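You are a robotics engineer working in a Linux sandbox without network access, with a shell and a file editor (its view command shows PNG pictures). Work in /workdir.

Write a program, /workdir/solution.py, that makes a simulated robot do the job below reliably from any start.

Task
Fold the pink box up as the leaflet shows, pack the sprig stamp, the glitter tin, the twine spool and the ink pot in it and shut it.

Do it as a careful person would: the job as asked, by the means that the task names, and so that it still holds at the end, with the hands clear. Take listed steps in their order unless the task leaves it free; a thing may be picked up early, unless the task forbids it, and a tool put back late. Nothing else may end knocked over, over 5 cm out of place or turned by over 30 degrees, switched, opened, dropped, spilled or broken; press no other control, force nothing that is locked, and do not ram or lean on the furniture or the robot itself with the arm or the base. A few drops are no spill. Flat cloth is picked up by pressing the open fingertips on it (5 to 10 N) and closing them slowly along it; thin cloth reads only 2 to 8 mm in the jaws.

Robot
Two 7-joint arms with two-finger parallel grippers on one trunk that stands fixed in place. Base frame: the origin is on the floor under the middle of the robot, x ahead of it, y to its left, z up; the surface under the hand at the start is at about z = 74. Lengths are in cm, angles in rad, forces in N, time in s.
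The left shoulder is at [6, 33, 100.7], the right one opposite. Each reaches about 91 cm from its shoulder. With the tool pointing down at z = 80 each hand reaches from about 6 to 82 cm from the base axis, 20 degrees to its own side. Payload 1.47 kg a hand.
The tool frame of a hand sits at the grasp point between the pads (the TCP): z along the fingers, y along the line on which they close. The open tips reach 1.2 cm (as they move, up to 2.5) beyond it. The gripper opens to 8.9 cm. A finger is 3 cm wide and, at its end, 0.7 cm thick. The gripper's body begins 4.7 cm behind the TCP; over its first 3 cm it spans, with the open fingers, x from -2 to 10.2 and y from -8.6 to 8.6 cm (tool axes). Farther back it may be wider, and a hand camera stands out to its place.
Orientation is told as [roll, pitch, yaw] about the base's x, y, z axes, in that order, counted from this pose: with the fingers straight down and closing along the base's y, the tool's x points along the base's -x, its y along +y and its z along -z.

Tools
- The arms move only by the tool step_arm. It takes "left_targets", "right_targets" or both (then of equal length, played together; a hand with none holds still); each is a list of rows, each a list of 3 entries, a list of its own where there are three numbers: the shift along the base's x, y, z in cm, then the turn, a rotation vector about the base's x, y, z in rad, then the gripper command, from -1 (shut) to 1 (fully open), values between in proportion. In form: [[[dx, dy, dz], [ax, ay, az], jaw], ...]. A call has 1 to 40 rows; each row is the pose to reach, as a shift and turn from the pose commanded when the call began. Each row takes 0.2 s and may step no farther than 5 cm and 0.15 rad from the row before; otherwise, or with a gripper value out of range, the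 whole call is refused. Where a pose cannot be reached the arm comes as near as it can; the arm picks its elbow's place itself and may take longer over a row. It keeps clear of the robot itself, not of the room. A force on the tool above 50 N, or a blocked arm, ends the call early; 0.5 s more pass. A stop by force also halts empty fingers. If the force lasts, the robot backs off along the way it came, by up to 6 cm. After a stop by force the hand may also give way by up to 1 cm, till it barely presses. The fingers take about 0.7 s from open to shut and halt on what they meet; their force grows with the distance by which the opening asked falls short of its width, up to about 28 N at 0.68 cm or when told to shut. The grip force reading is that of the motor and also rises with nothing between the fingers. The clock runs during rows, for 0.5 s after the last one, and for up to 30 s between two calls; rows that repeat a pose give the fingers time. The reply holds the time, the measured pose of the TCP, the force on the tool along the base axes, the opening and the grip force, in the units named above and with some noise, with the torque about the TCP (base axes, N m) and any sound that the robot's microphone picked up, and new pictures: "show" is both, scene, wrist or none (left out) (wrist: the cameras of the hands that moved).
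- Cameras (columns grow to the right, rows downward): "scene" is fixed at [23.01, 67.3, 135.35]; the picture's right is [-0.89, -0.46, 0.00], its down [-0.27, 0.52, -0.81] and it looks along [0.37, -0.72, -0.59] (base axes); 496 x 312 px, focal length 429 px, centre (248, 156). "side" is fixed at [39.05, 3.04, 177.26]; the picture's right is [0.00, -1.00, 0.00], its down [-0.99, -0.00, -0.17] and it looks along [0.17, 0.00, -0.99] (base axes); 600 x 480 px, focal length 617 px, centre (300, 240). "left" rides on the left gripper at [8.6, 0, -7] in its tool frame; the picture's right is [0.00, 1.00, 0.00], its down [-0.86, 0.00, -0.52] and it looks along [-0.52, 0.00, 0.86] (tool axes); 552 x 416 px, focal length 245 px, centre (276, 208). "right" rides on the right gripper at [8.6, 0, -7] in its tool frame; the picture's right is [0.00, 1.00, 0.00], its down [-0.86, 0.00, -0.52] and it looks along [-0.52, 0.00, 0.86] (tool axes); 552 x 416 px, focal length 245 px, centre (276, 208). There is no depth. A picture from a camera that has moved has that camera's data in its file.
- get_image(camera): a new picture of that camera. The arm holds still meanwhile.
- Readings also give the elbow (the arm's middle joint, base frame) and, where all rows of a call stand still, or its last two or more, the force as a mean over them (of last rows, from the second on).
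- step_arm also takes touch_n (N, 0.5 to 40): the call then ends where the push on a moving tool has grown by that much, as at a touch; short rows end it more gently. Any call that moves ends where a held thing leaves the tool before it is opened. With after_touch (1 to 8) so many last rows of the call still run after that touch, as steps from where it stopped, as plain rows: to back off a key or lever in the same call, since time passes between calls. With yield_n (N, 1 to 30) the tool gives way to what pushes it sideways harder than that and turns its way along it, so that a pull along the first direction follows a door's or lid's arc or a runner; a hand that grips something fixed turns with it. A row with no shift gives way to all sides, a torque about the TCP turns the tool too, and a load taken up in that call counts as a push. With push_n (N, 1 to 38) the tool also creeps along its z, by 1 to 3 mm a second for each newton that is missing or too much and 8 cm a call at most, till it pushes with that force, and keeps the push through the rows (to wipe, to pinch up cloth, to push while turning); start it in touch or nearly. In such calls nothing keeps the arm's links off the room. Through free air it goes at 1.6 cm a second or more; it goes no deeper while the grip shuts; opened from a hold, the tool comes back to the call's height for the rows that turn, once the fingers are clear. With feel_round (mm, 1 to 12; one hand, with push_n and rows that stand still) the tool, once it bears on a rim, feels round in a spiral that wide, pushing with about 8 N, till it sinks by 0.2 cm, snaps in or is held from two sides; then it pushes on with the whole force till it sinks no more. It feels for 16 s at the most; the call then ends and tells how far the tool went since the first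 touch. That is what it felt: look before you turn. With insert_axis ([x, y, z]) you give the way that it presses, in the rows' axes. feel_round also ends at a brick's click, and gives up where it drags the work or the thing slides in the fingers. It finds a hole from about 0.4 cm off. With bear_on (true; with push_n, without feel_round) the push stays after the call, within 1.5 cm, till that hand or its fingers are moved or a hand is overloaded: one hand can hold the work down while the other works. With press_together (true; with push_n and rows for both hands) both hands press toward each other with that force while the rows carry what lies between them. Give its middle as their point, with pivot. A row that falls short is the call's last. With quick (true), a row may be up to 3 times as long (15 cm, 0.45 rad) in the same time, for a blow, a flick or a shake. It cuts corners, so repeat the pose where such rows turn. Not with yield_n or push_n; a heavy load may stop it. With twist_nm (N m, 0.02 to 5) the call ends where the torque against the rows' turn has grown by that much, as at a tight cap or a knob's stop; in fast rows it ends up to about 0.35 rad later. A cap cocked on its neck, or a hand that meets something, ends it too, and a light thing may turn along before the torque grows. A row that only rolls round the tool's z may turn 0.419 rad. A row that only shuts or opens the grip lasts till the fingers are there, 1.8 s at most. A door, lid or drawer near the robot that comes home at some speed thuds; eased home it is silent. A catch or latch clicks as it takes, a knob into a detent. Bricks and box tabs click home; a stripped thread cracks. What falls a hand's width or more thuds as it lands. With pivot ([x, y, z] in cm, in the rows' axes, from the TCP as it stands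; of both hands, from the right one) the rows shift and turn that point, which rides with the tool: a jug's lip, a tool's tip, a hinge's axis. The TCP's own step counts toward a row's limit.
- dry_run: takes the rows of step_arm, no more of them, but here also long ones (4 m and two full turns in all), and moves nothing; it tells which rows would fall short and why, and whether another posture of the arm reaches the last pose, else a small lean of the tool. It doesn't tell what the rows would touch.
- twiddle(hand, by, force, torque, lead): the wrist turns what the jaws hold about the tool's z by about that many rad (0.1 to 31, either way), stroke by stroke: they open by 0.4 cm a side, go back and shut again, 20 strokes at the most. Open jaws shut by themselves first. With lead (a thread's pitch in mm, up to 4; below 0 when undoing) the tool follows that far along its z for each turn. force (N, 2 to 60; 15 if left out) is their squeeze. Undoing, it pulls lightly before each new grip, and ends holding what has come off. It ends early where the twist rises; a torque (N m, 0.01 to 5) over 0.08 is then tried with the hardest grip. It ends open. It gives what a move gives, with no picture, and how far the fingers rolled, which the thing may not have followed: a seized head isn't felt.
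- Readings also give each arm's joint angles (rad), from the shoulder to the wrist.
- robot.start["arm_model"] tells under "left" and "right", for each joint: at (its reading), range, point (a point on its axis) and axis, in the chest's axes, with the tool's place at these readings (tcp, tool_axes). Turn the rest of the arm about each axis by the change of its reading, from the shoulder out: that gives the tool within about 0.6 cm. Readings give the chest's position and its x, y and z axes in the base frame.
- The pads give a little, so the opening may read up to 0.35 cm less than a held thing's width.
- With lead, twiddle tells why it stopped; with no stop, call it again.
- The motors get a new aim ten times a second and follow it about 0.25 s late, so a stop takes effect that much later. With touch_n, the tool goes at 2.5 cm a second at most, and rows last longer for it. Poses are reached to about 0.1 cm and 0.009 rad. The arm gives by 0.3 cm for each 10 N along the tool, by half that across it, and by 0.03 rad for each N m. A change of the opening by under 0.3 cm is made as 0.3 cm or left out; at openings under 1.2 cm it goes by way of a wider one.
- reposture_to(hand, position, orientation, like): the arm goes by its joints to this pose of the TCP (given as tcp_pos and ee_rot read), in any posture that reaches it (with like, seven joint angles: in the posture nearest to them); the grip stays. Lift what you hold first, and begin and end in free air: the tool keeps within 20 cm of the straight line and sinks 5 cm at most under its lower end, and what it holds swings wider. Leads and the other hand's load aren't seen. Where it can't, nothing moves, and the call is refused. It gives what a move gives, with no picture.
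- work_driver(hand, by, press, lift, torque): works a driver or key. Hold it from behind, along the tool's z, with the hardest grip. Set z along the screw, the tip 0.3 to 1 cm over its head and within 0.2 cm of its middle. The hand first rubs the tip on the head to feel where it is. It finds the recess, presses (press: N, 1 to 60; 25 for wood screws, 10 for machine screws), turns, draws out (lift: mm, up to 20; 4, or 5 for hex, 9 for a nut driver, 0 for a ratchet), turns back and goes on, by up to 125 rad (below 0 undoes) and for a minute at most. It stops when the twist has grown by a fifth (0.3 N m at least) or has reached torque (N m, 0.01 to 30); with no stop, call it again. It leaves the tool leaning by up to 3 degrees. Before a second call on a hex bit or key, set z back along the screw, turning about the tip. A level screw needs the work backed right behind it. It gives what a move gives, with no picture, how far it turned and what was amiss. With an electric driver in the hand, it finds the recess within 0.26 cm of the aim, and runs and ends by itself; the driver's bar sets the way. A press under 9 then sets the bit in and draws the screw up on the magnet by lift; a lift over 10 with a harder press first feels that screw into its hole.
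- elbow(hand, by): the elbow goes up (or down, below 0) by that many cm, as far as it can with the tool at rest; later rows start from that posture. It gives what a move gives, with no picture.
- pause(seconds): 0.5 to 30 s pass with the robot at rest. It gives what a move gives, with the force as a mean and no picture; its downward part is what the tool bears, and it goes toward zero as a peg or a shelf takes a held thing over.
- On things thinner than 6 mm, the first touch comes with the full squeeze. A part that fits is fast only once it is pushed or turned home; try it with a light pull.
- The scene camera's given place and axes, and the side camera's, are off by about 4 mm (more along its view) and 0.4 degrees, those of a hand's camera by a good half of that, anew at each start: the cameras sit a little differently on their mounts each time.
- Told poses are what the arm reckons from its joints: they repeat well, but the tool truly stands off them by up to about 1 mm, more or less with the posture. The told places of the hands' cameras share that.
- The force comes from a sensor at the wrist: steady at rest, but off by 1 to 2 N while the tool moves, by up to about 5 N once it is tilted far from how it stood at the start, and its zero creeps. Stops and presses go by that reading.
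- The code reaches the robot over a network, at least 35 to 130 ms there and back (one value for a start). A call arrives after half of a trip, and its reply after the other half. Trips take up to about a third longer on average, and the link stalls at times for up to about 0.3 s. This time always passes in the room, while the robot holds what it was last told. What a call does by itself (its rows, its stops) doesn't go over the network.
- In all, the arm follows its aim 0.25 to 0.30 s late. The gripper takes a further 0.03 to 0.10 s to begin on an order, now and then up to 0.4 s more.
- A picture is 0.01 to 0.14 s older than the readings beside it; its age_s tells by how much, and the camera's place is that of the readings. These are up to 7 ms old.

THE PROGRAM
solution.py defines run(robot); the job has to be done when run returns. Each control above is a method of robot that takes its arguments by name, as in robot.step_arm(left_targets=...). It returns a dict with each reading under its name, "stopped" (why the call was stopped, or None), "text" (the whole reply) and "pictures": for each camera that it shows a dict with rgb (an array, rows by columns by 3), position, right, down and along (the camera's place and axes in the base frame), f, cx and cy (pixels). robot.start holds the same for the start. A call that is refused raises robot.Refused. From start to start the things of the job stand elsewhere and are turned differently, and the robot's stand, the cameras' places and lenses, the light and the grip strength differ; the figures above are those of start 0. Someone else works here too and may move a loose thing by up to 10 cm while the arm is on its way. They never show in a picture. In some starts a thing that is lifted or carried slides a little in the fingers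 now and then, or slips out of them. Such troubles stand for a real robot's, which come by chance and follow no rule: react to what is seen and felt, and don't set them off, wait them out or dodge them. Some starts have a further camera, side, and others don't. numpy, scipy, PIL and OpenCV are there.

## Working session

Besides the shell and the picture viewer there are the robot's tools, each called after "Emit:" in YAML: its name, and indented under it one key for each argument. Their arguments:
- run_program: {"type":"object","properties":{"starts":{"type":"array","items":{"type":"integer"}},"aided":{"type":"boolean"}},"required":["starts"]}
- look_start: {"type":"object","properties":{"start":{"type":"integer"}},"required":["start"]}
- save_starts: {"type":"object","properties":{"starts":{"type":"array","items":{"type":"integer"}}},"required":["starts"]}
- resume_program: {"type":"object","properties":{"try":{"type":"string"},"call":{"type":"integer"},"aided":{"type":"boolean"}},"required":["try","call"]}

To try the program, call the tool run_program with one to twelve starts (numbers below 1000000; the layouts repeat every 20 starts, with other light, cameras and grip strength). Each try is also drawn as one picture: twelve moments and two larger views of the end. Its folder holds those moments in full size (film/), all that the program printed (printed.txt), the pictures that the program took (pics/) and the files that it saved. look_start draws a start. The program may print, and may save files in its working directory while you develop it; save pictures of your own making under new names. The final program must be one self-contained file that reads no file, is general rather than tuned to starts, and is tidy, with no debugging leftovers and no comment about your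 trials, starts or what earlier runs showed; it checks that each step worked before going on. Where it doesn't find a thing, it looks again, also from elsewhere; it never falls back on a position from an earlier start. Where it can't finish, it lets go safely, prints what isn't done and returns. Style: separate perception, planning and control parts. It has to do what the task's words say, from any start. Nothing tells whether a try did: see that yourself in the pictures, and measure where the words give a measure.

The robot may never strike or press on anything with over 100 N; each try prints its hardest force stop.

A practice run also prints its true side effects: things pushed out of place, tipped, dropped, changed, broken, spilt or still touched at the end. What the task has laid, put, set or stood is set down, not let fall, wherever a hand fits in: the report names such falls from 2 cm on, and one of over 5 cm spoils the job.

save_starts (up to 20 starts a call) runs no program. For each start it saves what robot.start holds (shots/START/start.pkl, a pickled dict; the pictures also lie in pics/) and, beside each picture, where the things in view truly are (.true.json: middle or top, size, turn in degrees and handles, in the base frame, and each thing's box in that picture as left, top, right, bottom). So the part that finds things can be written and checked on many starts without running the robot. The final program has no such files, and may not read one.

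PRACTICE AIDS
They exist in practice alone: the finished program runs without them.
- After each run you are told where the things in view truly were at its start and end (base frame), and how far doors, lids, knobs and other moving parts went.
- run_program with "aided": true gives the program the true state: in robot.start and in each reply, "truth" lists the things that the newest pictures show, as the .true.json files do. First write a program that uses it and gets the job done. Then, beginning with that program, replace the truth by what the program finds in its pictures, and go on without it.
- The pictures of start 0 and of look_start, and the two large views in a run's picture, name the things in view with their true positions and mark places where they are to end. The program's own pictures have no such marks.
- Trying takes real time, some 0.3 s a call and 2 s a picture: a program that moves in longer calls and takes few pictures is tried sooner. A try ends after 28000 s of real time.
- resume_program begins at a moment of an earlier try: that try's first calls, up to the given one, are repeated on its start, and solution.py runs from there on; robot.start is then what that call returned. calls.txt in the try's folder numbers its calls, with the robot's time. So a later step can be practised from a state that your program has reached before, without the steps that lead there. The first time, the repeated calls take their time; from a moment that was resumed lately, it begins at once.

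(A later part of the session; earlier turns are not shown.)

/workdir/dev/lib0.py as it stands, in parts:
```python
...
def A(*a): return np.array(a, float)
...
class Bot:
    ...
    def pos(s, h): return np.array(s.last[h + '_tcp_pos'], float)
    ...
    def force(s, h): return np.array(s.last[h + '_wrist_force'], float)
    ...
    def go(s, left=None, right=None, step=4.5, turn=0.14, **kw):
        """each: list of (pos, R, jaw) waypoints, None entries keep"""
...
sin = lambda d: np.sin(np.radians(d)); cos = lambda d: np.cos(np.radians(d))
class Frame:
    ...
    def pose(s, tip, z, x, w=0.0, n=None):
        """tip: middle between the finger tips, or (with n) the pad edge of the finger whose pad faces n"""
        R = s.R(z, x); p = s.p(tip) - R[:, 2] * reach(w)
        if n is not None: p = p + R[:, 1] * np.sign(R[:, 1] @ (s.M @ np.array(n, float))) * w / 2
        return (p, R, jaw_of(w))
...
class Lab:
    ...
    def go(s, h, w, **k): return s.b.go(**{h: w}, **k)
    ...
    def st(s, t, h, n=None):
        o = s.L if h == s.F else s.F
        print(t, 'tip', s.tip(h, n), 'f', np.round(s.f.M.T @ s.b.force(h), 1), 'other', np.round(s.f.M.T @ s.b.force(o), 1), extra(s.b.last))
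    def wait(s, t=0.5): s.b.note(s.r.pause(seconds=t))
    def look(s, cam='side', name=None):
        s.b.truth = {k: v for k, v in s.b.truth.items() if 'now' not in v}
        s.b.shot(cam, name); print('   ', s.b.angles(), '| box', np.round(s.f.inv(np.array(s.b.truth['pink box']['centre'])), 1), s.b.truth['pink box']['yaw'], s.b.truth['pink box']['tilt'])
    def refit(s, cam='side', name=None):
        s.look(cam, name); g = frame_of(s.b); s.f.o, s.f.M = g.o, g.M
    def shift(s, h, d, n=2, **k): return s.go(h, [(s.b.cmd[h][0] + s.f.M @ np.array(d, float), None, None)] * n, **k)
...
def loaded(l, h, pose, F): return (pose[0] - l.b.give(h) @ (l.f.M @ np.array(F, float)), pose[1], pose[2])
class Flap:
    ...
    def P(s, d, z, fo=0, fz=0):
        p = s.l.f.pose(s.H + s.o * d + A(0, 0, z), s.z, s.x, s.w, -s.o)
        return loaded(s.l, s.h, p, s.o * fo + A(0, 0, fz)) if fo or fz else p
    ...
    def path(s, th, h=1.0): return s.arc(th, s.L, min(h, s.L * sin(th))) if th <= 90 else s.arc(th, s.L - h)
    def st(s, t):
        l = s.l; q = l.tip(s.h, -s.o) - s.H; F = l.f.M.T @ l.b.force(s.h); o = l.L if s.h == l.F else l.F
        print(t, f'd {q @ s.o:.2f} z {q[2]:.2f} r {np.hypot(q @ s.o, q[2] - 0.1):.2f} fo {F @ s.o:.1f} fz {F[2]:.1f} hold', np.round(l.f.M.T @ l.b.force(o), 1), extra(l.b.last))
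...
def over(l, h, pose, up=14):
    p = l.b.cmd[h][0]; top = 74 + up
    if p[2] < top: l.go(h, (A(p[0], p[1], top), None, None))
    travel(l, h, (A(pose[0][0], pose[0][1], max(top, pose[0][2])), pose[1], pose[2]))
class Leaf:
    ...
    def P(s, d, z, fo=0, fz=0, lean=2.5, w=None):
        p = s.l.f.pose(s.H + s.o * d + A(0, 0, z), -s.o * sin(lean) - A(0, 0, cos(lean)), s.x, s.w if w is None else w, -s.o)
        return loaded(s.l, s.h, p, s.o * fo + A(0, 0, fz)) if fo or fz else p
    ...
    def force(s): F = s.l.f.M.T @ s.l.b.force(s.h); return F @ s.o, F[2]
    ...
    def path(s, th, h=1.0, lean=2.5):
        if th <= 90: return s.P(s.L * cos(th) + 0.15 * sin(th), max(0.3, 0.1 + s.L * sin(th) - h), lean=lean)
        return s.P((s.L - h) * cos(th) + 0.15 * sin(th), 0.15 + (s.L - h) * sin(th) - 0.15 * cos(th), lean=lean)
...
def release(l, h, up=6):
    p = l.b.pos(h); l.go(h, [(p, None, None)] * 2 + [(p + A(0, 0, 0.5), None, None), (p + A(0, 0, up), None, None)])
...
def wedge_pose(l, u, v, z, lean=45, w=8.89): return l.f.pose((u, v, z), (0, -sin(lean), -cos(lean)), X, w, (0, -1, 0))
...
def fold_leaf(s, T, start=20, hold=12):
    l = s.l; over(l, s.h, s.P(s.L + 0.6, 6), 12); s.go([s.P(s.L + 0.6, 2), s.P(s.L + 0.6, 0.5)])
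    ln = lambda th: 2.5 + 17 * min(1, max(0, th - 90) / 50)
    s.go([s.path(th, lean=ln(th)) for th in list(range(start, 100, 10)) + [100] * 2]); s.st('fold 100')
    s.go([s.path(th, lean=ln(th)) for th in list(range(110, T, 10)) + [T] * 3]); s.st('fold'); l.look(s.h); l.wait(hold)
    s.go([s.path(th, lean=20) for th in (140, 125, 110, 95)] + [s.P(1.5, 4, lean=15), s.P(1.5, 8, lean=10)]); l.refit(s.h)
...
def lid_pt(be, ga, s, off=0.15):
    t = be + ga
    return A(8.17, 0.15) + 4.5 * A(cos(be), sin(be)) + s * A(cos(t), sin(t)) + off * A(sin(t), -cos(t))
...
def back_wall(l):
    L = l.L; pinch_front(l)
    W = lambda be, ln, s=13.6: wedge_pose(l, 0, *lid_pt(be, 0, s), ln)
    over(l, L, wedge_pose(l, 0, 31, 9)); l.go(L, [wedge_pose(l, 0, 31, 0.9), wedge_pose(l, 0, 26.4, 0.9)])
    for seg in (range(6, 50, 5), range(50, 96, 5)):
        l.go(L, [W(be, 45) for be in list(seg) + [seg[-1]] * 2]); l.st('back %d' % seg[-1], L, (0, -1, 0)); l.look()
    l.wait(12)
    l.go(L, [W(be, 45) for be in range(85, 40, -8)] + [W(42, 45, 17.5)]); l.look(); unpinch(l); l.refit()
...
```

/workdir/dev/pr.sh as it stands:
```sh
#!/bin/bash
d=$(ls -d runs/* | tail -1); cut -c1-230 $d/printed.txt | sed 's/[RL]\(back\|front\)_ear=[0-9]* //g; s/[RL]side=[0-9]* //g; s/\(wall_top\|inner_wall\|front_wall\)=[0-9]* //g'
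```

```bash
cd /workdir
sed -n 195,240p runs/040_start1/calls.txt | cut -c1-150; sed -n '/^def run/,$p' runs/041_start1/solution.py; grep -n "flap\|fold" runs/040_start1/printed.txt | cut -c1-200 | head -30
```

```text
195 361.9 s pause
196 364.2 s step_arm
197 366.1 s step_arm
198 366.2 s get_image
199 367.1 s step_arm
200 368.6 s step_arm
201 370.4 s step_arm
202 373.7 s step_arm
203 373.9 s get_image
204 375.9 s step_arm
205 376.1 s get_image
206 378.7 s pause
207 380.2 s step_arm
208 380.4 s get_image
209 381.4 s step_arm
210 384.2 s step_arm
211 386.3 s step_arm
212 389.0 s step_arm
213 391.6 s step_arm
214 391.7 s get_image
215 404.4 s pause
216 406.4 s step_arm
217 406.6 s get_image
218 407.5 s step_arm
219 416.3 s step_arm
220 417.6 s step_arm
221 420.4 s step_arm
222 422.7 s step_arm
223 422.8 s get_image
224 435.4 s pause
225 437.4 s step_arm
226 437.5 s get_image
227 438.4 s step_arm
228 440.2 s step_arm
229 441.5 s step_arm
230 444.2 s step_arm
231 446.5 s step_arm
232 446.6 s get_image
233 459.3 s pause
234 461.2 s step_arm
235 461.4 s get_image
236 463.1 s step_arm
237 463.2 s get_image
def run(robot):
    l = Lab(robot); b, f, F, L, go = l.b, l.f, l.F, l.L, l.go
    l.refit(); back_wall(l)
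    z = (0, sin(30), -cos(30)); P = lambda k, N=0: loaded(l, F, f.pose((0, -7.5, k), z, X), (0, 0, N))
    go(F, [P(9), P(9), P(9), P(6.5), P(5.8), P(5.4), P(5.1, 3), P(5.1, 8), P(5.1, 8)]); l.st('guard', F)
    go(L, [lid_pose(l, 40, 0, 17.5, 50)] * 4 + [lid_pose(l, 42, 0, 13, 50)])
    ln = lambda t: np.interp(t, (50, 100, 170), (50, 40, 25))
    for seg in ([(be, 0) for be in range(50, 91, 5)], [(90, g) for g in range(5, 46, 5)], [(90, g) for g in (50, 55, 60, 65)], [(90, 70), (90, 74)], [(90, 77)], [(90, 80)], [(90, 83)], [(90, 87)], [(90, 90)], [(90, 93)]):
        go(L, [lid_pose(l, be, g, 13 if g < 30 else 12.5, ln(be + g)) for be, g in seg + seg[-1:] * 2]); l.st(str(seg[-1]), L); l.look(F if seg[-1][1] > 60 else 'side', 'g%d' % seg[-1][1])
        if abs(b.force(L)[2]) > 12: break
    l.wait(12); release(l, F, 5); release(l, L, 8); l.look(L); l.wait(10); l.look(L, 'end')
6:flap z [47.4, -23.1, 77.5]
24:    lid_flap=26 back_wall=9 Rback_ear=90 Lback_ear=89 Rlid_wing=30 Llid_wing=33 Rside=89 Lside=89 inner_wall=91 | box [0.1 0.1 1.4] 176.0 9
26:    lid_flap=60 back_wall=9 Rback_ear=90 Lback_ear=89 Rlid_wing=30 Llid_wing=33 Rside=89 Lside=89 inner_wall=91 | box [0.1 0.1 1.4] 176.0 9
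27:    back_wall=9 lid_flap=32 Rback_ear=90 Lback_ear=89 Rlid_wing=30 Llid_wing=33 Rside=89 Lside=89 inner_wall=91 | box [0.1 0.1 1.4] 176.0 9
28:fold 100 d 0.03 z 2.86 fo 2.3 fz -0.3 other [-1.7  0.8 22.8] 
29:fold d -2.42 z 1.31 fo 1.1 fz 3.6 other [-1.3  1.3 22.3] 
30:    lid_flap=156 back_wall=9 Rback_ear=90 Lback_ear=89 Rlid_wing=30 Llid_wing=33 Rside=89 Lside=89 inner_wall=91 | box [0.  0.1 1.4] 176.0 9
31:    back_wall=9 lid_flap=94 Rback_ear=90 Lback_ear=89 Rlid_wing=30 Llid_wing=33 Rside=89 Lside=89 inner_wall=91 | box [0.  0.1 1.4] 176.0 9
32:fold 100 d -0.11 z 2.89 fo 4.8 fz 0.8 other [-1.2  1.2 22.4] 
33:fold d -2.45 z 1.51 fo 2.1 fz 3.9 other [-1.1  1.2 22.3] 
34:    Rlid_wing=153 lid_flap=94 back_wall=9 Rback_ear=90 Lback_ear=89 Llid_wing=33 Rside=89 Lside=89 inner_wall=91 | box [0.  0.1 1.4] 176.0 9
35:    back_wall=9 Rlid_wing=92 Rback_ear=90 Lback_ear=89 Llid_wing=33 lid_flap=94 Rside=89 Lside=89 inner_wall=91 | box [0.  0.1 1.4] 176.0 9
36:fold 100 d -0.03 z 3.01 fo 3.9 fz 0.3 other [-1.5  0.9 22.9] 
37:fold d -2.28 z 1.63 fo 1.5 fz 4.3 other [-1.4  0.9 22.8] 
38:    Llid_wing=149 lid_flap=94 back_wall=9 Rlid_wing=92 Rback_ear=90 Lback_ear=89 Rside=89 Lside=89 inner_wall=91 | box [0.  0.1 1.4] 176.0 9
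39:    back_wall=9 Rlid_wing=92 Llid_wing=90 Rback_ear=90 Lback_ear=89 lid_flap=94 Rside=89 Lside=89 inner_wall=91 | box [0.  0.1 1.4] 176.0 9
40:    Llid_wing=90 lid_flap=94 Rlid_wing=92 back_wall=9 Lback_ear=89 Rback_ear=90 Rside=89 Lside=89 wall_top=88 | box [-0.  -0.1  0.1] 176.0 0
```

```bash
cd /workdir && cat >> dev/lib0.py <<'E'
def cap_pose(l, al, be=87, gap=0.1, over_=0.0):
    """rear finger behind the back wall, front finger on the lid (al above horizontal)"""
    H = A(8.17, 0.15) + 4.5 * A(cos(be), sin(be)); B = A(H[0] + 0.15 + gap, 3.3)
    n = A(sin(al), cos(al)); h = (H - B) @ n + 0.15 - over_
    psi = al + np.degrees(np.arcsin(h / 8.89))
    return wedge_pose(l, 0, B[0], B[1], psi)
def push_open(l, be, ga, s, psi):
    t = be + ga; m = A(sin(t), -cos(t)); n = A(-cos(psi), sin(psi)); up = A(sin(psi), cos(psi))
    h = max(-(k * n + z * up) @ m for k, z in ((0, 0), (0.7, 0), (1.37, 0.85)))
    q = lid_pt(be, ga, s, 0.15 + h) - 8.89 * n
    return wedge_pose(l, 0, q[0], q[1], psi)
def flap_push(l, al, fl, r=2.9, be=87, phi=30, zmin=5.75):
    K = A(8.17, 0.15) + 4.5 * A(cos(be), sin(be)) + 15.3 * A(-cos(al), sin(al)); t = 180 - al + fl
    d = A(cos(t), sin(t)); r = min(r, (zmin - K[1]) / d[1])
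    c = K + r * d + 0.15 * A(sin(t), -cos(t)) - 0.7 * A(cos(phi), sin(phi))
    return l.f.pose((0, c[0], c[1]), (0, sin(phi), -cos(phi)), X, 0)
E
cat > dev/e19.py <<'E'
def run(robot):
    l = Lab(robot); b, f, F, L, go = l.b, l.f, l.F, l.L, l.go
    l.refit()
    s = Leaf(l, L, (0, 27.97), (0, 1), 3.7, X, 4)
    over(l, s.h, s.P(s.L + 0.6, 6), 12); s.go([s.P(s.L + 0.6, 2), s.P(s.L + 0.6, 0.5)])
    s.go([s.path(th) for th in list(range(20, 100, 10)) + [94] * 3]); s.st('fold 94'); l.look(L)
    s.go([s.path(th) for th in (80, 65, 50)] + [s.P(4.3, 3), s.P(4.3, 8)]); l.refit(L)
    for su in (-1, 1): fold_leaf(Leaf(l, L, (su * 8.2, 23.8), (su, 0), 3.7, (0, 1, 0), 5), 156)
    release(l, F, 8); l.refit()
    back_wall(l)
    z = (0, sin(45), -cos(45)); P = lambda k, N=0, v=-7.4: loaded(l, F, f.pose((0, v, k + 5.35), z, X), (0, 0, N))
    go(F, [P(5), P(5), P(5), P(1.5), P(0.7), P(0.3), P(0, 3), P(0, 10), P(0, 10)]); l.st('guard', F)
    go(L, [push_open(l, 40, 0, 17.5, 55), push_open(l, 36, 0, 17.5, 55), push_open(l, 36, 0, 13.5, 55)])
    for seg in ([(be, 0, 13.5, 55) for be in range(45, 91, 5)], [(90, g, 13.5, 55) for g in range(5, 31, 5)], [(90, 35, 12.5, 55), (90, 40, 11.5, 55), (89, 46, 10.3, 53), (88, 52, 9.3, 50)]):
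        go(L, [push_open(l, *a) for a in seg + seg[-1:] * 2]); l.st(str(seg[-1]), L); print(b.last[L + '_opening']); l.look()
    go(L, [cap_pose(l, 38, gap=0.4)] * 2 + [cap_pose(l, 35, gap=0.3)] * 2); l.st('cap', L); l.look(F)
    go(F, [(b.pos(F), None, None), P(0.6), P(1, 0, -10), P(2, 0, -13)])
    go(L, [cap_pose(l, a, gap=0.1) for a in (30, 25, 21, 19, 19, 19)]); l.st('cap', L); l.look(F, 'cap')
    go(F, [flap_push(l, 19, 20), flap_push(l, 19, 35)] + [flap_push(l, 19, a) for a in (45, 52, 60, 68, 76, 84, 90, 95, 99, 99, 99)]); l.st('flap', F); l.look(F, 'flap')
    for seg in (((17, 99), (15, 99)), ((13, 98), (11, 97))):
        seg = seg + seg[-1:] * 2
        b.go(**{F: [flap_push(l, *a) for a in seg], L: [cap_pose(l, a[0]) for a in seg]}); l.st(str(seg[-1]), F); l.look(F, 'in%d' % seg[-1][0])
    l.shift(F, (0, -3, 0.5)); l.look(F, 'off')
    for a in (7, 3, 0, -2, -4):
        go(L, [cap_pose(l, a)] * 3); l.st(str(a), L); l.look(F, 'h%d' % a)
    l.wait(10); release(l, L, 7); l.look(F, 'rel'); l.wait(20); l.look(F, 'end'); l.look()
E
cat dev/lib0.py dev/e19.py > solution.py
```

```text
(no output)
```

Emit:
resume_program:
  try: "040_start1"
  call: 207
  aided: true

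```text
start 1: the program ran to its end; ended at 558 s after 80 calls; force stops 0; side effects: none; picture: runs/044_start1/film.png
truly, at the start (base frame, cm): pink box middle [50.2, 6.5, 74.1], turned 174.0 degrees; sprig stamp middle [46.7, -33.4, 75.1], turned 28.0 degrees; pink box inside top [50.2, 6.4, 74.3], turned 174.0 degrees; glitter tin middle [70.8, 35.1, 75.0], turned -50.0 degrees; twine spool middle [65.7, -11.8, 75.0], turned -30.0 degrees; ink pot middle [83.6, 27.0, 75.0], turned -155.0 degrees; pink box left lid wing middle [57.9, -15.0, 74.1], turned to 0.0 degrees (shut 90.0, open 0.0); pink box lid flap middle [47.1, -23.1, 74.1], turned to 0.0 degrees (shut 90.0, open 0.0); pink box lid middle [48.1, -13.7, 74.1], turned to 0.0 degrees (shut 90.0, open 0.0); pink box right front ear middle [40.5, 18.3, 74.1], turned to -0.0 degrees (shut 90.0, open 0.0); pink box inner wall middle [51.9, 22.0, 74.1], turned to 0.0 degrees (shut 90.0, open 0.0); pink box left back ear middle [60.0, -4.9, 74.1], turned to 0.0 degrees (shut 90.0, open 0.0); pink box wall top middle [51.6, 19.5, 74.1], turned to -0.0 degrees (shut 90.0, open 0.0); pink box front wall middle [51.3, 16.9, 74.1], turned to -0.0 degrees (shut 90.0, open 0.0); pink box back wall middle [49.1, -3.8, 74.1], turned to -0.0 degrees (shut 90.0, open 0.0); pink box right lid wing middle [38.2, -12.9, 74.1], turned to 0.0 degrees (shut 90.0, open 0.0)
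truly, at the end (base frame, cm): pink box middle [51.7, 29.7, 74.1], turned 176.0 degrees; sprig stamp middle [46.7, -33.4, 75.1], turned 28.0 degrees; pink box inside top [51.7, 29.6, 74.3], turned 176.0 degrees; glitter tin middle [70.8, 35.1, 75.0], turned -50.0 degrees; twine spool middle [65.7, -11.8, 75.0], turned -30.0 degrees; ink pot middle [83.6, 27.0, 75.0], turned -155.0 degrees; pink box lid flap middle [49.8, 4.6, 86.6], turned to 43.9 degrees (shut 90.0, open 0.0); pink box back wall middle [51.0, 19.7, 75.4], turned to 33.9 degrees (shut 90.0, open 0.0); pink box lid middle [50.3, 11.4, 80.8], turned to -1.4 degrees (shut 90.0, open 0.0); pink box right back ear middle [45.0, 22.4, 76.4], turned to 89.6 degrees (shut 90.0, open 0.0); pink box left back ear middle [57.2, 21.4, 76.4], turned to 89.4 degrees (shut 90.0, open 0.0); pink box right lid wing middle [42.2, 12.7, 82.4], turned to 90.7 degrees (shut 90.0, open 0.0); pink box left lid wing middle [58.6, 11.5, 82.4], turned to 89.4 degrees (shut 90.0, open 0.0); pink box right side middle [43.0, 30.4, 76.4], turned to 88.9 degrees (shut 90.0, open 0.0); pink box left side middle [60.4, 29.1, 76.4], turned to 88.9 degrees (shut 90.0, open 0.0); pink box wall top middle [52.3, 37.6, 78.7], turned to 86.2 degrees (shut 90.0, open 0.0)
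truly, parts that move: pink box left lid wing turns from 90 (shut) to 0 (open) degrees: 0 at the start, 0 to 149.7 on the way, 89.4 at the end; pink box lid flap turns from 90 (shut) to 0 (open) degrees: 0 at the start, 0 to 89.8 on the way, 43.9 at the end; pink box lid turns from 90 (shut) to 0 (open) degrees: 0 at the start, -2.7 to 11.4 on the way, -1.4 at the end; pink box right front ear turns from 90 (shut) to 0 (open) degrees: -0 at the start, -0 to 90 on the way, 89.9 at the end; pink box inner wall turns from 90 (shut) to 0 (open) degrees: 0 at the start, 0 to 92.9 on the way, 92.9 at the end; pink box left back ear turns from 90 (shut) to 0 (open) degrees: 0 at the start, 0 to 89.4 on the way, 89.4 at the end; pink box wall top turns from 90 (shut) to 0 (open) degrees: -0 at the start, -0 to 90.3 on the way, 86.2 at the end; pink box front wall turns from 90 (shut) to 0 (open) degrees: -0 at the start, -0 to 90.5 on the way, 89.4 at the end
ear=89 Rlid_wing=91 Llid_wing=89 Rside=89 Lside=89 wall_top=86 | box [  0.  -22.6   1.4] 176.0 9
flap tip [-0.03 -7.27  6.45] f [-0.2 -1.2  1.2] other [-0.5  0.   0. ] 
    lid_flap=44 lid=-1 back_wall=34 Rlid_wing=91 Llid_wing=89 Rback_ear=90 Lback_ear=89 Rside=89 Lside=89 wall_top=86 | box [  0.  -22.7   1.3] 176.0 8
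(15, 99) tip [-0.03 -7.4   5.43] f [-0.4 -1.1  1.2] other [-0.4  0.  -0.1] 
    lid_flap=44 lid=-1 back_wall=34 Rlid_wing=91 Llid_wing=89 Rback_ear=90 Lback_ear=89 Rside=89 Lside=89 wall_top=86 | box [ -0.  -22.9   1.5] 176.0 10
(11, 97) tip [-0.03 -7.39  5.44] f [-0.5 -1.3  1.3] other [-0.4  0.1  0.1] 
    lid_flap=44 lid=-1 back_wall=34 Rlid_wing=91 Llid_wing=89 Lback_ear=89 Rback_ear=90 Lside=89 Rside=89 wall_top=86 | box [ -0.  -23.    1.7] 176.0 11
    lid_flap=44 back_wall=34 lid=-1 Rback_ear=90 Lback_ear=89 Rlid_wing=91 Llid_wing=89 Rside=89 Lside=89 wall_top=86 | box [ -0.  -23.    1.7] 176.0 11
7 tip [-0.07  4.44  4.44] f [-0.5 -0.3 -0.3] other [-0.3 -1.2  1.4] 
    lid_flap=44 back_wall=34 lid=-1 Rback_ear=90 Lback_ear=89 Rlid_wing=91 Llid_wing=89 Rside=89 Lside=89 wall_top=86 | box [ -0.  -22.9   2. ] 176.0 13
3 tip [-0.04  4.34  4.25] f [-0.7 -0.2 -0.1] other [-0.2 -1.1  1.5] 
    lid_flap=44 back_wall=34 lid=-1 Rback_ear=90 Lback_ear=89 Rlid_wing=91 Llid_wing=89 Rside=89 Lside=89 wall_top=86 | box [ -0.  -22.9   2.2] 176.0 14
0 tip [-0.05  4.25  3.96] f [-0.4 -0.4 -0.1] other [-0.2 -1.2  1.4] 
    lid_flap=44 back_wall=34 lid=-1 Rback_ear=90 Lback_ear=89 Llid_wing=89 Rlid_wing=91 Rside=89 Lside=89 wall_top=86 | box [ -0.  -22.8   2.4] 176.0 16
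-2 tip [-0.04  4.23  3.88] f [-0.2 -0.2  0. ] other [-0.2 -1.1  1.4] 
    lid_flap=44 back_wall=34 lid=-1 Rback_ear=90 Lback_ear=89 Rlid_wing=91 Llid_wing=89 Rside=89 Lside=89 wall_top=86 | box [ -0.  -22.8   2.5] 176.0 17
-4 tip [-0.03  4.23  3.73] f [-0.3  0.1 -0.3] other [-0.3 -1.   1.4] 
    lid_flap=44 back_wall=34 lid=-1 Rback_ear=90 Lback_ear=89 Llid_wing=89 Rlid_wing=91 Rside=89 Lside=89 wall_top=86 | box [  0.  -22.7   2.6] 176.0 18
    lid_flap=44 back_wall=34 lid=-1 Rback_ear=90 Lback_ear=89 Rlid_wing=91 Llid_wing=89 Rside=89 Lside=89 wall_top=86 | box [ -0.  -23.1   0.1] 176.0 0
    lid_flap=44 back_wall=34 lid=-1 Rback_ear=90 Lback_ear=89 Rlid_wing=91 Llid_wing=89 Rside=89 Lside=89 wall_top=86 | box [ -0.  -23.1   0.1] 176.0 0
    lid_flap=44 back_wall=34 lid=-1 Rback_ear=90 Lback_ear=89 Rlid_wing=91 Llid_wing=89 Rside=89 Lside=89 wall_top=86 | box [ -0.  -23.1   0.1] 176.0 0
```

```bash
cd /workdir && bash dev/pr.sh | head -40
```

```text
    back_wall=9 lid_flap=32 Rlid_wing=30 Llid_wing=33 | box [0.  0.1 1.4] 176.0 9
fold 94 d 0.13 z 2.86 fo 3.6 fz 0.6 other [-1.3  1.1 22.4] 
    lid_flap=90 back_wall=9 Rlid_wing=30 Llid_wing=33 | box [0.  0.1 1.4] 176.0 9
    back_wall=9 lid_flap=45 Rlid_wing=30 Llid_wing=33 | box [0.  0.1 1.4] 176.0 9
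fold 100 d 0.01 z 2.79 fo 5.1 fz 2.8 other [-1.2  1.5 22.2] 
fold d -2.27 z 1.53 fo 1.8 fz 3.9 other [-1.2  1.2 22.3] 
    Rlid_wing=151 back_wall=9 lid_flap=45 Llid_wing=33 | box [0.  0.1 1.4] 176.0 9
    back_wall=9 Rlid_wing=91 Llid_wing=33 lid_flap=45 | box [0.  0.1 1.4] 176.0 9
fold 100 d -0.20 z 2.88 fo 3.5 fz -1.6 other [-1.6  0.7 23. ] 
fold d -2.25 z 1.67 fo 1.5 fz 4.2 other [-1.3  1.1 22.8] 
    Llid_wing=148 back_wall=9 lid_flap=45 Rlid_wing=91 | box [0.  0.1 1.4] 176.0 9
    back_wall=9 Rlid_wing=91 Llid_wing=89 lid_flap=45 | box [0.  0.1 1.4] 176.0 9
  short left [48.44 -9.3  82.86] [48.65 -9.98 84.38] 
    Llid_wing=89 back_wall=9 Rlid_wing=91 lid_flap=45 | box [-0.  -0.1  0.1] 176.0 0
back 46 tip [-0.03 20.81 13.01] f [-0.6  1.   0.2] other [-0.  -1.5  0.9] 
    lid_flap=45 lid=11 Rlid_wing=91 Llid_wing=89 | box [0.1 0.1 0.3] 176.0 1
back 95 tip [-0.02  6.76 18.12] f [-0.5  0.9  0.6] other [ 0.1 -1.2  0.9] 
    lid_flap=45 lid=10 Rlid_wing=91 Llid_wing=89 | box [0.1 0.1 0.3] 176.0 1
    lid_flap=45 Rlid_wing=91 Llid_wing=89 | box [0.  0.  0.2] 176.0 0
    lid_flap=45 Rlid_wing=91 Llid_wing=89 | box [0.  0.  0.1] 176.0 0
guard tip [-0.11 -7.37  5.14] f [ 0.8 -0.1  6.4] other [-0.7  0.1  0.2] 
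(90, 0, 13.5, 55) tip [-0.06 11.29 14.45] f [-0.6  0.3  0.6] other [-0.6 -1.2  1.1] 
8.87
    lid_flap=44 Rlid_wing=91 Llid_wing=89 | box [-0.  -6.9  0.1] 176.0 0
(90, 30, 13.5, 55) tip [-0.05  4.12 12.72] f [-0.7  0.6  0.8] other [-0.5 -1.3  1.1] 
8.83
    lid_flap=44 back_wall=36 lid=-1 Rlid_wing=91 Llid_wing=89 | box [ -0.1 -15.7   0.1] 176.0 0
(88, 52, 9.3, 50) tip [-0.01  4.14  7.28] f [-0.7  0.1  0.6] other [-0.5 -1.3  1.2] 
8.87
    lid_flap=44 back_wall=35 lid=-1 Rlid_wing=91 Llid_wing=89 | box [ -0.  -19.    2.1] 176.0 14
cap tip [-0.04  5.53  6.24] f [-0.3  0.3  0.4] other [-0.5 -1.2  1.2] 
    lid_flap=44 back_wall=34 lid=-1 Rlid_wing=91 Llid_wing=89 | box [  0.  -19.7   1.2] 176.0 7
cap tip [0.01 4.7  5.28] f [-0.4  0.   0.4] other [-0.4 -1.2  1. ] 
    lid_flap=44 back_wall=34 lid=-1 Rlid_wing=91 Llid_wing=89 | box [  0.  -22.6   1.4] 176.0 9
flap tip [-0.03 -7.27  6.45] f [-0.2 -1.2  1.2] other [-0.5  0.   0. ] 
    lid_flap=44 lid=-1 back_wall=34 Rlid_wing=91 Llid_wing=89 | box [  0.  -22.7   1.3] 176.0 8
(15, 99) tip [-0.03 -7.4   5.43] f [-0.4 -1.1  1.2] other [-0.4  0.  -0.1] 
    lid_flap=44 lid=-1 back_wall=34 Rlid_wing=91 Llid_wing=89 | box [ -0.  -22.9   1.5] 176.0 10
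(11, 97) tip [-0.03 -7.39  5.44] f [-0.5 -1.3  1.3] other [-0.4  0.1  0.1] 
    lid_flap=44 lid=-1 back_wall=34 Rlid_wing=91 Llid_wing=89 | box [ -0.  -23.    1.7] 176.0 11
```

View /workdir/runs/044_start1/film.png

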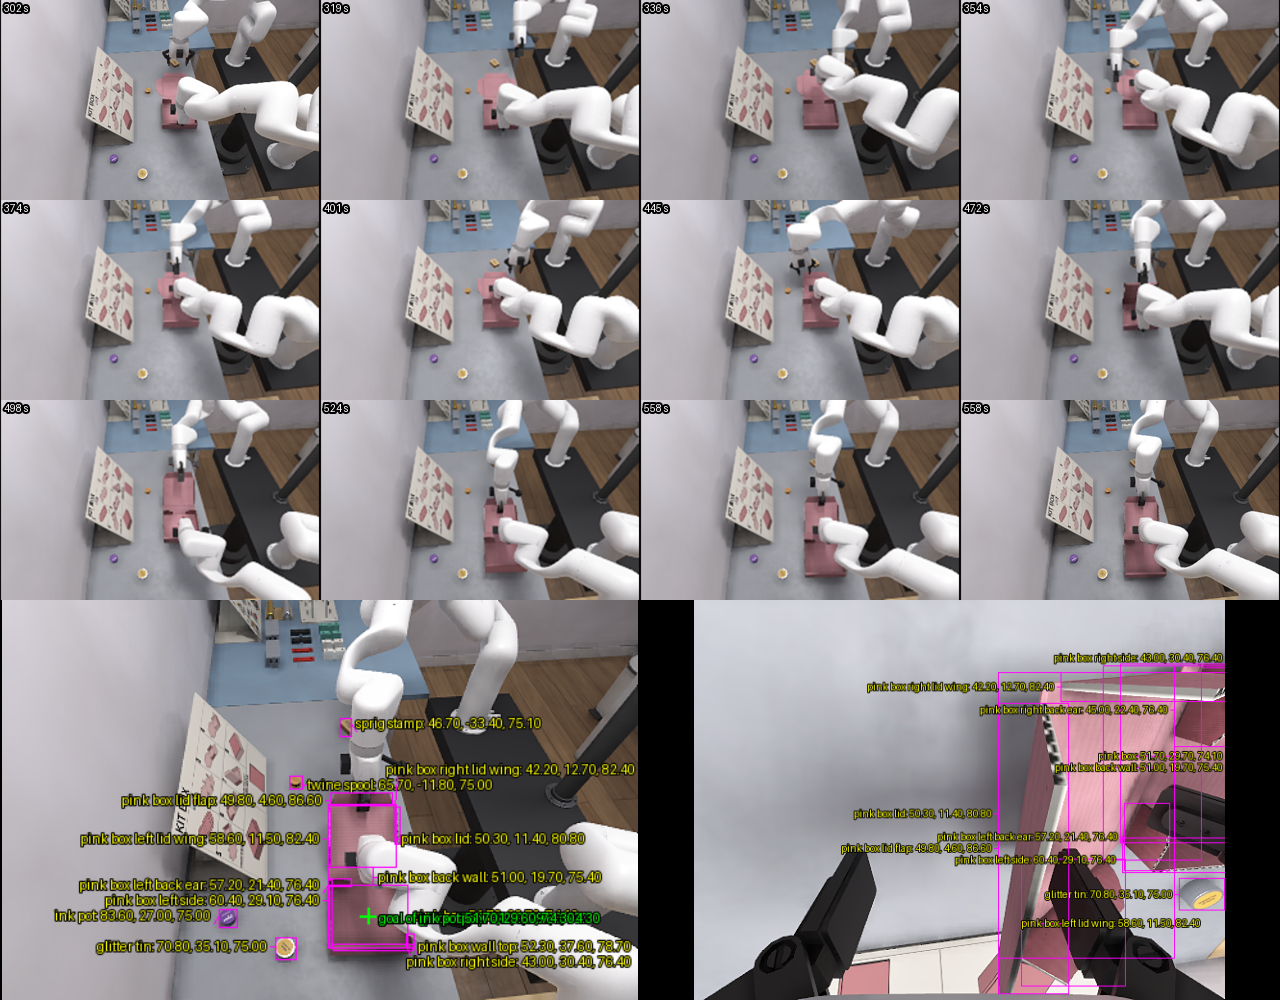

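```bash
cd /workdir && sed -n 232,262p runs/044_start1/calls.txt | cut -c1-100 | tr '\n' ';'
cat > dev/e20.py <<'E'
def run(robot):
    l = Lab(robot); b, f, F, L, go = l.b, l.f, l.F, l.L, l.go
    l.refit(L); l.look(F)
    z = (0, sin(42), -cos(42)); P = lambda k, N=0, v=-7.2: loaded(l, F, f.pose((0, v, k + 5.2), z, X), (0, 0, N))
    go(F, [P(5), P(5), P(5), P(1.5), P(0.7), P(0.3), P(0, 3), P(0, 10), P(0, 18), P(0, 26), P(0, 26), P(0, 26)]); l.st('guard', F)
    go(L, [push_open(l, 40, 0, 17.5, 55), push_open(l, 30, 0, 17.5, 55), push_open(l, 30, 0, 13.5, 55)])
    for seg in ([(be, 0, 13.5, 55) for be in range(35, 91, 5)], [(90, g, 13.5, 55) for g in range(5, 31, 5)], [(90, 35, 12.5, 55), (90, 40, 11.5, 55), (89, 46, 10.3, 53), (88, 52, 9.3, 50)]):
        go(L, [push_open(l, *a) for a in seg + seg[-1:] * 2]); l.st(str(seg[-1]), L); print(b.last[L + '_opening']); l.look(L)
        if b.force(F)[2] < 10: return
    go(L, [cap_pose(l, 38, gap=0.4)] * 2 + [cap_pose(l, 35, gap=0.3)] * 2); l.st('cap', L); l.look(F)
    go(F, [(b.pos(F), None, None), P(0.2), P(0.6), P(1, 0, -10), P(2, 0, -13)])
    go(L, [cap_pose(l, a, gap=0.1) for a in (30, 25, 21, 19, 19, 19)]); l.st('cap', L); l.look(F, 'cap')
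    go(F, [flap_push(l, 19, 10), flap_push(l, 19, 25)] + [flap_push(l, 19, a) for a in (35, 45, 52, 60, 68, 76, 84, 90, 95, 99, 99, 99)]); l.st('flap', F); l.look(F, 'flap')
    for seg in (((17, 99), (15, 99)), ((13, 98), (11, 97))):
        seg = seg + seg[-1:] * 2
        b.go(**{F: [flap_push(l, *a) for a in seg], L: [cap_pose(l, a[0]) for a in seg]}); l.st(str(seg[-1]), F); l.look(F, 'in%d' % seg[-1][0])
    l.shift(F, (0, -3, 0.5)); l.look(F, 'off')
    for a in (7, 3, 0, -2, -4):
        go(L, [cap_pose(l, a)] * 3); l.st(str(a), L); l.look(F, 'h%d' % a)
    l.wait(10); release(l, L, 7); l.look(F, 'rel'); l.wait(20); l.look(F, 'end'); l.look()
E
cat dev/lib0.py dev/e20.py > solution.py
```

```text
232 445.3 s step_arm;233 445.5 s get_image;234 447.4 s step_arm;235 447.5 s get_image;236 448.6 s step_arm;237 450.7 s step_arm;238 454.0 s step_arm;239 454.9 s step_arm;240 463.8 s step_arm;241 465.5 s step_arm;242 468.4 s step_arm;243 468.6 s get_image;244 471.7 s step_arm;245 471.8 s get_image;246 484.5 s pause;247 486.7 s step_arm;248 486.9 s get_image;249 489.0 s step_arm;250 489.1 s get_image;251 492.6 s step_arm;252 494.5 s step_arm;253 497.6 s step_arm;254 497.8 s get_image;255 500.1 s step_arm;256 500.3 s get_image;257 502.2 s step_arm;258 502.3 s get_image;259 503.9 s step_arm;260 504.0 s get_image;261 505.5 s step_arm;262 507.4 s step_arm;
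```

Emit:
resume_program:
  try: "044_start1"
  call: 249
  aided: true

```text
start 1: the program ran to its end; ended at 500 s after 8 calls; force stops 1, the hardest at 62 N; side effects: kit box flap is still touched; picture: runs/045_start1/film.png
truly, at the start (base frame, cm): pink box middle [50.2, 6.5, 74.1], turned 174.0 degrees; sprig stamp middle [46.7, -33.4, 75.1], turned 28.0 degrees; pink box inside top [50.2, 6.4, 74.3], turned 174.0 degrees; glitter tin middle [70.8, 35.1, 75.0], turned -50.0 degrees; twine spool middle [65.7, -11.8, 75.0], turned -30.0 degrees; ink pot middle [83.6, 27.0, 75.0], turned -155.0 degrees; pink box left lid wing middle [57.9, -15.0, 74.1], turned to 0.0 degrees (shut 90.0, open 0.0); pink box lid flap middle [47.1, -23.1, 74.1], turned to 0.0 degrees (shut 90.0, open 0.0); pink box lid middle [48.1, -13.7, 74.1], turned to 0.0 degrees (shut 90.0, open 0.0); pink box right front ear middle [40.5, 18.3, 74.1], turned to -0.0 degrees (shut 90.0, open 0.0); pink box inner wall middle [51.9, 22.0, 74.1], turned to 0.0 degrees (shut 90.0, open 0.0); pink box left back ear middle [60.0, -4.9, 74.1], turned to 0.0 degrees (shut 90.0, open 0.0); pink box wall top middle [51.6, 19.5, 74.1], turned to -0.0 degrees (shut 90.0, open 0.0); pink box front wall middle [51.3, 16.9, 74.1], turned to -0.0 degrees (shut 90.0, open 0.0); pink box back wall middle [49.1, -3.8, 74.1], turned to -0.0 degrees (shut 90.0, open 0.0); pink box right lid wing middle [38.2, -12.9, 74.1], turned to 0.0 degrees (shut 90.0, open 0.0)
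truly, at the end (base frame, cm): pink box middle [50.7, 17.9, 74.1], turned 175.0 degrees; sprig stamp middle [46.8, -33.2, 75.1], turned 29.0 degrees; pink box inside top [50.7, 17.7, 74.3], turned 175.0 degrees; glitter tin middle [70.8, 35.1, 75.0], turned -50.0 degrees; twine spool middle [65.7, -11.8, 75.0], turned -30.0 degrees; ink pot middle [83.6, 27.0, 75.0], turned -155.0 degrees; pink box lid flap middle [48.5, -7.6, 86.0], turned to 37.6 degrees (shut 90.0, open 0.0); pink box wall top middle [51.4, 25.7, 78.7], turned to 88.5 degrees (shut 90.0, open 0.0); pink box inner wall middle [51.3, 25.3, 76.5], turned to 90.6 degrees (shut 90.0, open 0.0); pink box left side middle [59.3, 17.2, 76.4], turned to 89.1 degrees (shut 90.0, open 0.0); pink box front wall middle [51.4, 26.1, 76.4], turned to 89.4 degrees (shut 90.0, open 0.0); pink box left back ear middle [56.1, 9.6, 76.4], turned to 91.0 degrees (shut 90.0, open 0.0); pink box right side middle [42.0, 18.6, 76.4], turned to 89.1 degrees (shut 90.0, open 0.0); pink box back wall middle [49.9, 8.3, 75.9], turned to 50.8 degrees (shut 90.0, open 0.0); pink box right back ear middle [43.9, 10.7, 76.4], turned to 90.8 degrees (shut 90.0, open 0.0); pink box right front ear middle [45.6, 26.2, 76.4], turned to 89.9 degrees (shut 90.0, open 0.0)
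truly, parts that move: pink box left lid wing turns from 90 (shut) to 0 (open) degrees: 0 at the start, 0 to 149.7 on the way, 89.4 at the end; pink box lid flap turns from 90 (shut) to 0 (open) degrees: 0 at the start, 0 to 89.8 on the way, 37.6 at the end; pink box lid turns from 90 (shut) to 0 (open) degrees: 0 at the start, -54 to 11.4 on the way, -54 at the end; pink box right front ear turns from 90 (shut) to 0 (open) degrees: -0 at the start, -0 to 91 on the way, 89.9 at the end; pink box inner wall turns from 90 (shut) to 0 (open) degrees: 0 at the start, 0 to 92.7 on the way, 90.6 at the end; pink box left back ear turns from 90 (shut) to 0 (open) degrees: 0 at the start, 0 to 93.9 on the way, 91 at the end; pink box wall top turns from 90 (shut) to 0 (open) degrees: -0 at the start, -0 to 88.5 on the way, 88.5 at the end; pink box front wall turns from 90 (shut) to 0 (open) degrees: -0 at the start, -0 to 90.8 on the way, 89.4 at the end
    lid_flap=45 wall_top=86 inner_wall=93 front_wall=89 Rfront_ear=90 Rlid_wing=91 Llid_wing=89 Rside=89 Lside=89 | box [ 0.  -0.   0.1] 176.0 0
    lid_flap=45 wall_top=86 inner_wall=93 front_wall=89 Rfront_ear=90 Rlid_wing=91 Llid_wing=89 Rside=89 Lside=89 | box [ 0.  -0.   0.1] 176.0 0
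guard tip [-0.03 -7.22  5.  ] f [ 3.3  1.5 19. ] other [-0.6  0.2  0.2] 
(90, 0, 13.5, 55) tip [ 0.66 12.83 15.67] f [-1.1 32.6 22.8] other [ -1.1 -22.   23.4] 
8.91
    wall_top=88 front_wall=91 inner_wall=91 lid_flap=38 Rfront_ear=91 lid=-54 Rlid_wing=91 Llid_wing=89 Rside=89 Lside=89 | box [ 0.4 -2.2  0.1] 176.0 0
  stopped: stopped in row 3 (right hand): the force on the tool passed its limit at 62 N (the readings are from after the stop); the commanded pose is now the measured one
(90, 30, 13.5, 55) tip [ 0.75 11.68 15.8 ] f [-0.5 -0.5 -0.1] other [-0.  -0.6  0.9] stops so far: 1, the hardest at 62 N | stopped in row 3 (right hand): the force on the tool passed its limit at 62 N (the readings are from after the stop); the commanded pose is now the measured one
8.87
    lid_flap=38 wall_top=88 inner_wall=91 Lside=89 front_wall=89 Lback_ear=91 Rside=89 back_wall=51 Rback_ear=91 Rfront_ear=90 | box [ -0.1 -11.3   0.1] 175.0 0
```

```bash
cd /workdir && bash dev/pr.sh | sed 's/[RL]lid_wing=[0-9]* //g'
```

```text
    lid_flap=45 | box [ 0.  -0.   0.1] 176.0 0
    lid_flap=45 | box [ 0.  -0.   0.1] 176.0 0
guard tip [-0.03 -7.22  5.  ] f [ 3.3  1.5 19. ] other [-0.6  0.2  0.2] 
(90, 0, 13.5, 55) tip [ 0.66 12.83 15.67] f [-1.1 32.6 22.8] other [ -1.1 -22.   23.4] 
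8.91
    lid_flap=38 lid=-54 | box [ 0.4 -2.2  0.1] 176.0 0
  stopped: stopped in row 3 (right hand): the force on the tool passed its limit at 62 N (the readings are from after the stop); the commanded pose is now the measured one
(90, 30, 13.5, 55) tip [ 0.75 11.68 15.8 ] f [-0.5 -0.5 -0.1] other [-0.  -0.6  0.9] stops so far: 1, the hardest at 62 N | stopped in row 3 (right hand): the force on the tool passed its limit at 62 N (the readings are from after
8.87
    lid_flap=38 back_wall=51 | box [ -0.1 -11.3   0.1] 175.0 0
```

```bash
cd /workdir && sed -i 's/go(L, \[push_open(l, 40, 0, 17.5, 55), push_open(l, 30, 0, 17.5, 55), push_open(l, 30, 0, 13.5, 55)\])/go(L, [wedge_pose(l, 0, *lid_pt(42, 0, 21), 45), push_open(l, 32, 0, 21, 55), push_open(l, 32, 0, 13.5, 55)]); l.look()/; s/if b.force(F)\[2\] < 10: return/if b.force(F)[2] < 10 or abs(b.force(L)).max() > 8: return/' dev/e20.py && cat dev/lib0.py dev/e20.py > solution.py
```

```text
(no output)
```

Emit:
resume_program:
  try: "044_start1"
  call: 249
  aided: true

```text
start 1: the program ran to its end; ended at 558 s after 40 calls; force stops 1, the hardest at 63 N; side effects: kit box back is still touched; kit box flap is still touched; picture: runs/046_start1/film.png
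truly, at the start (base frame, cm): pink box middle [50.2, 6.5, 74.1], turned 174.0 degrees; sprig stamp middle [46.7, -33.4, 75.1], turned 28.0 degrees; pink box inside top [50.2, 6.4, 74.3], turned 174.0 degrees; glitter tin middle [70.8, 35.1, 75.0], turned -50.0 degrees; twine spool middle [65.7, -11.8, 75.0], turned -30.0 degrees; ink pot middle [83.6, 27.0, 75.0], turned -155.0 degrees; pink box left lid wing middle [57.9, -15.0, 74.1], turned to 0.0 degrees (shut 90.0, open 0.0); pink box lid flap middle [47.1, -23.1, 74.1], turned to 0.0 degrees (shut 90.0, open 0.0); pink box lid middle [48.1, -13.7, 74.1], turned to 0.0 degrees (shut 90.0, open 0.0); pink box right front ear middle [40.5, 18.3, 74.1], turned to -0.0 degrees (shut 90.0, open 0.0); pink box inner wall middle [51.9, 22.0, 74.1], turned to 0.0 degrees (shut 90.0, open 0.0); pink box left back ear middle [60.0, -4.9, 74.1], turned to 0.0 degrees (shut 90.0, open 0.0); pink box wall top middle [51.6, 19.5, 74.1], turned to -0.0 degrees (shut 90.0, open 0.0); pink box front wall middle [51.3, 16.9, 74.1], turned to -0.0 degrees (shut 90.0, open 0.0); pink box back wall middle [49.1, -3.8, 74.1], turned to -0.0 degrees (shut 90.0, open 0.0); pink box right lid wing middle [38.2, -12.9, 74.1], turned to 0.0 degrees (shut 90.0, open 0.0)
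truly, at the end (base frame, cm): pink box middle [49.8, 4.2, 77.5], turned 174.0 degrees; sprig stamp middle [46.7, -33.3, 75.1], turned 29.0 degrees; glitter tin middle [70.8, 35.1, 75.0], turned -50.0 degrees; twine spool middle [65.7, -11.8, 75.0], turned -30.0 degrees; ink pot middle [83.6, 27.0, 75.0], turned -155.0 degrees; pink box lid flap middle [50.9, 15.0, 81.0], turned to -10.4 degrees (shut 90.0, open 0.0); pink box lid middle [50.0, 5.8, 83.2], turned to 84.1 degrees (shut 90.0, open 0.0); pink box back wall middle [49.1, -2.3, 83.1], turned to 86.3 degrees (shut 90.0, open 0.0); pink box wall top middle [50.8, 13.2, 78.4], turned to 86.4 degrees (shut 90.0, open 0.0); pink box right back ear middle [43.1, -1.3, 82.9], turned to 89.2 degrees (shut 90.0, open 0.0); pink box front wall middle [50.7, 12.6, 76.2], turned to 89.3 degrees (shut 90.0, open 0.0); pink box right front ear middle [44.9, 12.9, 76.4], turned to 89.6 degrees (shut 90.0, open 0.0); pink box right lid wing middle [41.8, 6.5, 81.4], turned to 89.4 degrees (shut 90.0, open 0.0); pink box left lid wing middle [58.2, 4.8, 81.4], turned to 88.5 degrees (shut 90.0, open 0.0); pink box right side middle [41.3, 6.1, 79.6], turned to 88.9 degrees (shut 90.0, open 0.0); pink box left side middle [58.6, 4.3, 79.6], turned to 88.9 degrees (shut 90.0, open 0.0)
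truly, parts that move: pink box left lid wing turns from 90 (shut) to 0 (open) degrees: 0 at the start, 0 to 89.4 on the way, 88.5 at the end; pink box lid flap turns from 90 (shut) to 0 (open) degrees: 0 at the start, -35.4 to 135 on the way, -10.4 at the end; pink box lid turns from 90 (shut) to 0 (open) degrees: 0 at the start, 0 to 90.6 on the way, 84.1 at the end; pink box right front ear turns from 90 (shut) to 0 (open) degrees: -0 at the start, -0 to 89.6 on the way, 89.6 at the end; pink box inner wall turns from 90 (shut) to 0 (open) degrees: 0 at the start, 0 to 92.7 on the way, 92.6 at the end; pink box left back ear turns from 90 (shut) to 0 (open) degrees: 0 at the start, 0 to 90.6 on the way, 89.2 at the end; pink box wall top turns from 90 (shut) to 0 (open) degrees: -0 at the start, -0 to 86.5 on the way, 86.4 at the end; pink box front wall turns from 90 (shut) to 0 (open) degrees: -0 at the start, -0 to 89.4 on the way, 89.3 at the end
, 99) tip [ 0.01 -7.32  5.49] f [-0.5 -2.1  1.2] other [-0.4  1.   1. ] stops so far: 1, the hardest at 63 N
    lid_flap=75 wall_top=86 back_wall=90 lid=66 front_wall=89 inner_wall=93 Rfront_ear=90 Rback_ear=90 Lback_ear=90 Rlid_wing=90 | box [1.4 0.8 0.1] 177.0 0
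(11, 97) tip [-0.15 -7.6   5.14] f [-2.7 -5.3 -4.6] other [ 2.7  5.3 15.5] stops so far: 1, the hardest at 63 N
    wall_top=86 lid_flap=87 lid=65 front_wall=89 inner_wall=93 back_wall=90 Rfront_ear=90 Lback_ear=90 Rback_ear=90 Llid_wing=89 | box [0.5 0.1 0.1] 174.0 0
    lid_flap=48 lid=73 back_wall=90 wall_top=86 front_wall=89 inner_wall=93 Lback_ear=90 Rback_ear=90 Rfront_ear=90 Llid_wing=89 | box [0.1 0.1 0.1] 174.0 0
7 tip [0.11 4.32 5.03] f [-1.5  4.5  9.1] other [-0.5 -5.7 -1.7] stops so far: 1, the hardest at 63 N
    lid_flap=41 lid=75 back_wall=90 wall_top=86 front_wall=89 inner_wall=93 Lback_ear=90 Rback_ear=90 Rfront_ear=90 Llid_wing=89 | box [0.1 0.1 0.1] 174.0 0
3 tip [0.11 4.48 4.72] f [-2.1  8.  10.2] other [-1.1 -9.9 -1.3] stops so far: 1, the hardest at 63 N
    lid=83 lid_flap=20 back_wall=86 wall_top=86 front_wall=89 inner_wall=93 Lback_ear=89 Rback_ear=89 Rfront_ear=90 Llid_wing=89 | box [0.1 0.1 0.1] 174.0 0
0 tip [-0.02  4.31  4.13] f [-0.1  1.4  2. ] other [-0.  -3.   1.1] stops so far: 1, the hardest at 63 N
    lid=90 lid_flap=-24 back_wall=88 wall_top=86 front_wall=89 inner_wall=93 Lback_ear=89 Rback_ear=89 Rfront_ear=90 Llid_wing=88 | box [0.1 0.2 0.1] 174.0 0
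-2 tip [-0.06  4.2   4.02] f [-0.1  0.6  2.8] other [-0.8 -2.3  0.4] stops so far: 1, the hardest at 63 N
    lid=90 lid_flap=-32 back_wall=89 wall_top=86 front_wall=89 inner_wall=93 Lback_ear=90 Rback_ear=90 Rfront_ear=90 Llid_wing=88 | box [0.1 0.2 0.1] 174.0 0
-4 tip [-0.06  4.12  4.01] f [-0.7  1.1  5.3] other [-0.2 -1.8  0.8] stops so far: 1, the hardest at 63 N
    lid=91 lid_flap=-35 back_wall=89 wall_top=86 front_wall=89 inner_wall=93 Lback_ear=91 Rback_ear=91 Rfront_ear=90 Llid_wing=88 | box [0.1 0.1 0.1] 174.0 0
    lid_flap=-11 lid=84 back_wall=86 wall_top=86 Rback_ear=89 Lback_ear=89 front_wall=89 inner_wall=93 Rfront_ear=90 Rlid_wing=89 | box [-0.   2.5  3.5] 174.0 25
    lid_flap=-10 lid=84 back_wall=86 wall_top=86 Rback_ear=89 Lback_ear=89 front_wall=89 inner_wall=93 Rfront_ear=90 Rlid_wing=89 | box [-0.   2.5  3.5] 174.0 25
    lid_flap=-10 lid=84 back_wall=86 wall_top=86 Rback_ear=89 Lback_ear=89 front_wall=89 inner_wall=93 Rfront_ear=90 Rlid_wing=89 Llid_wing=88 | box [-0.   2.5  3.5] 174.0 25
```

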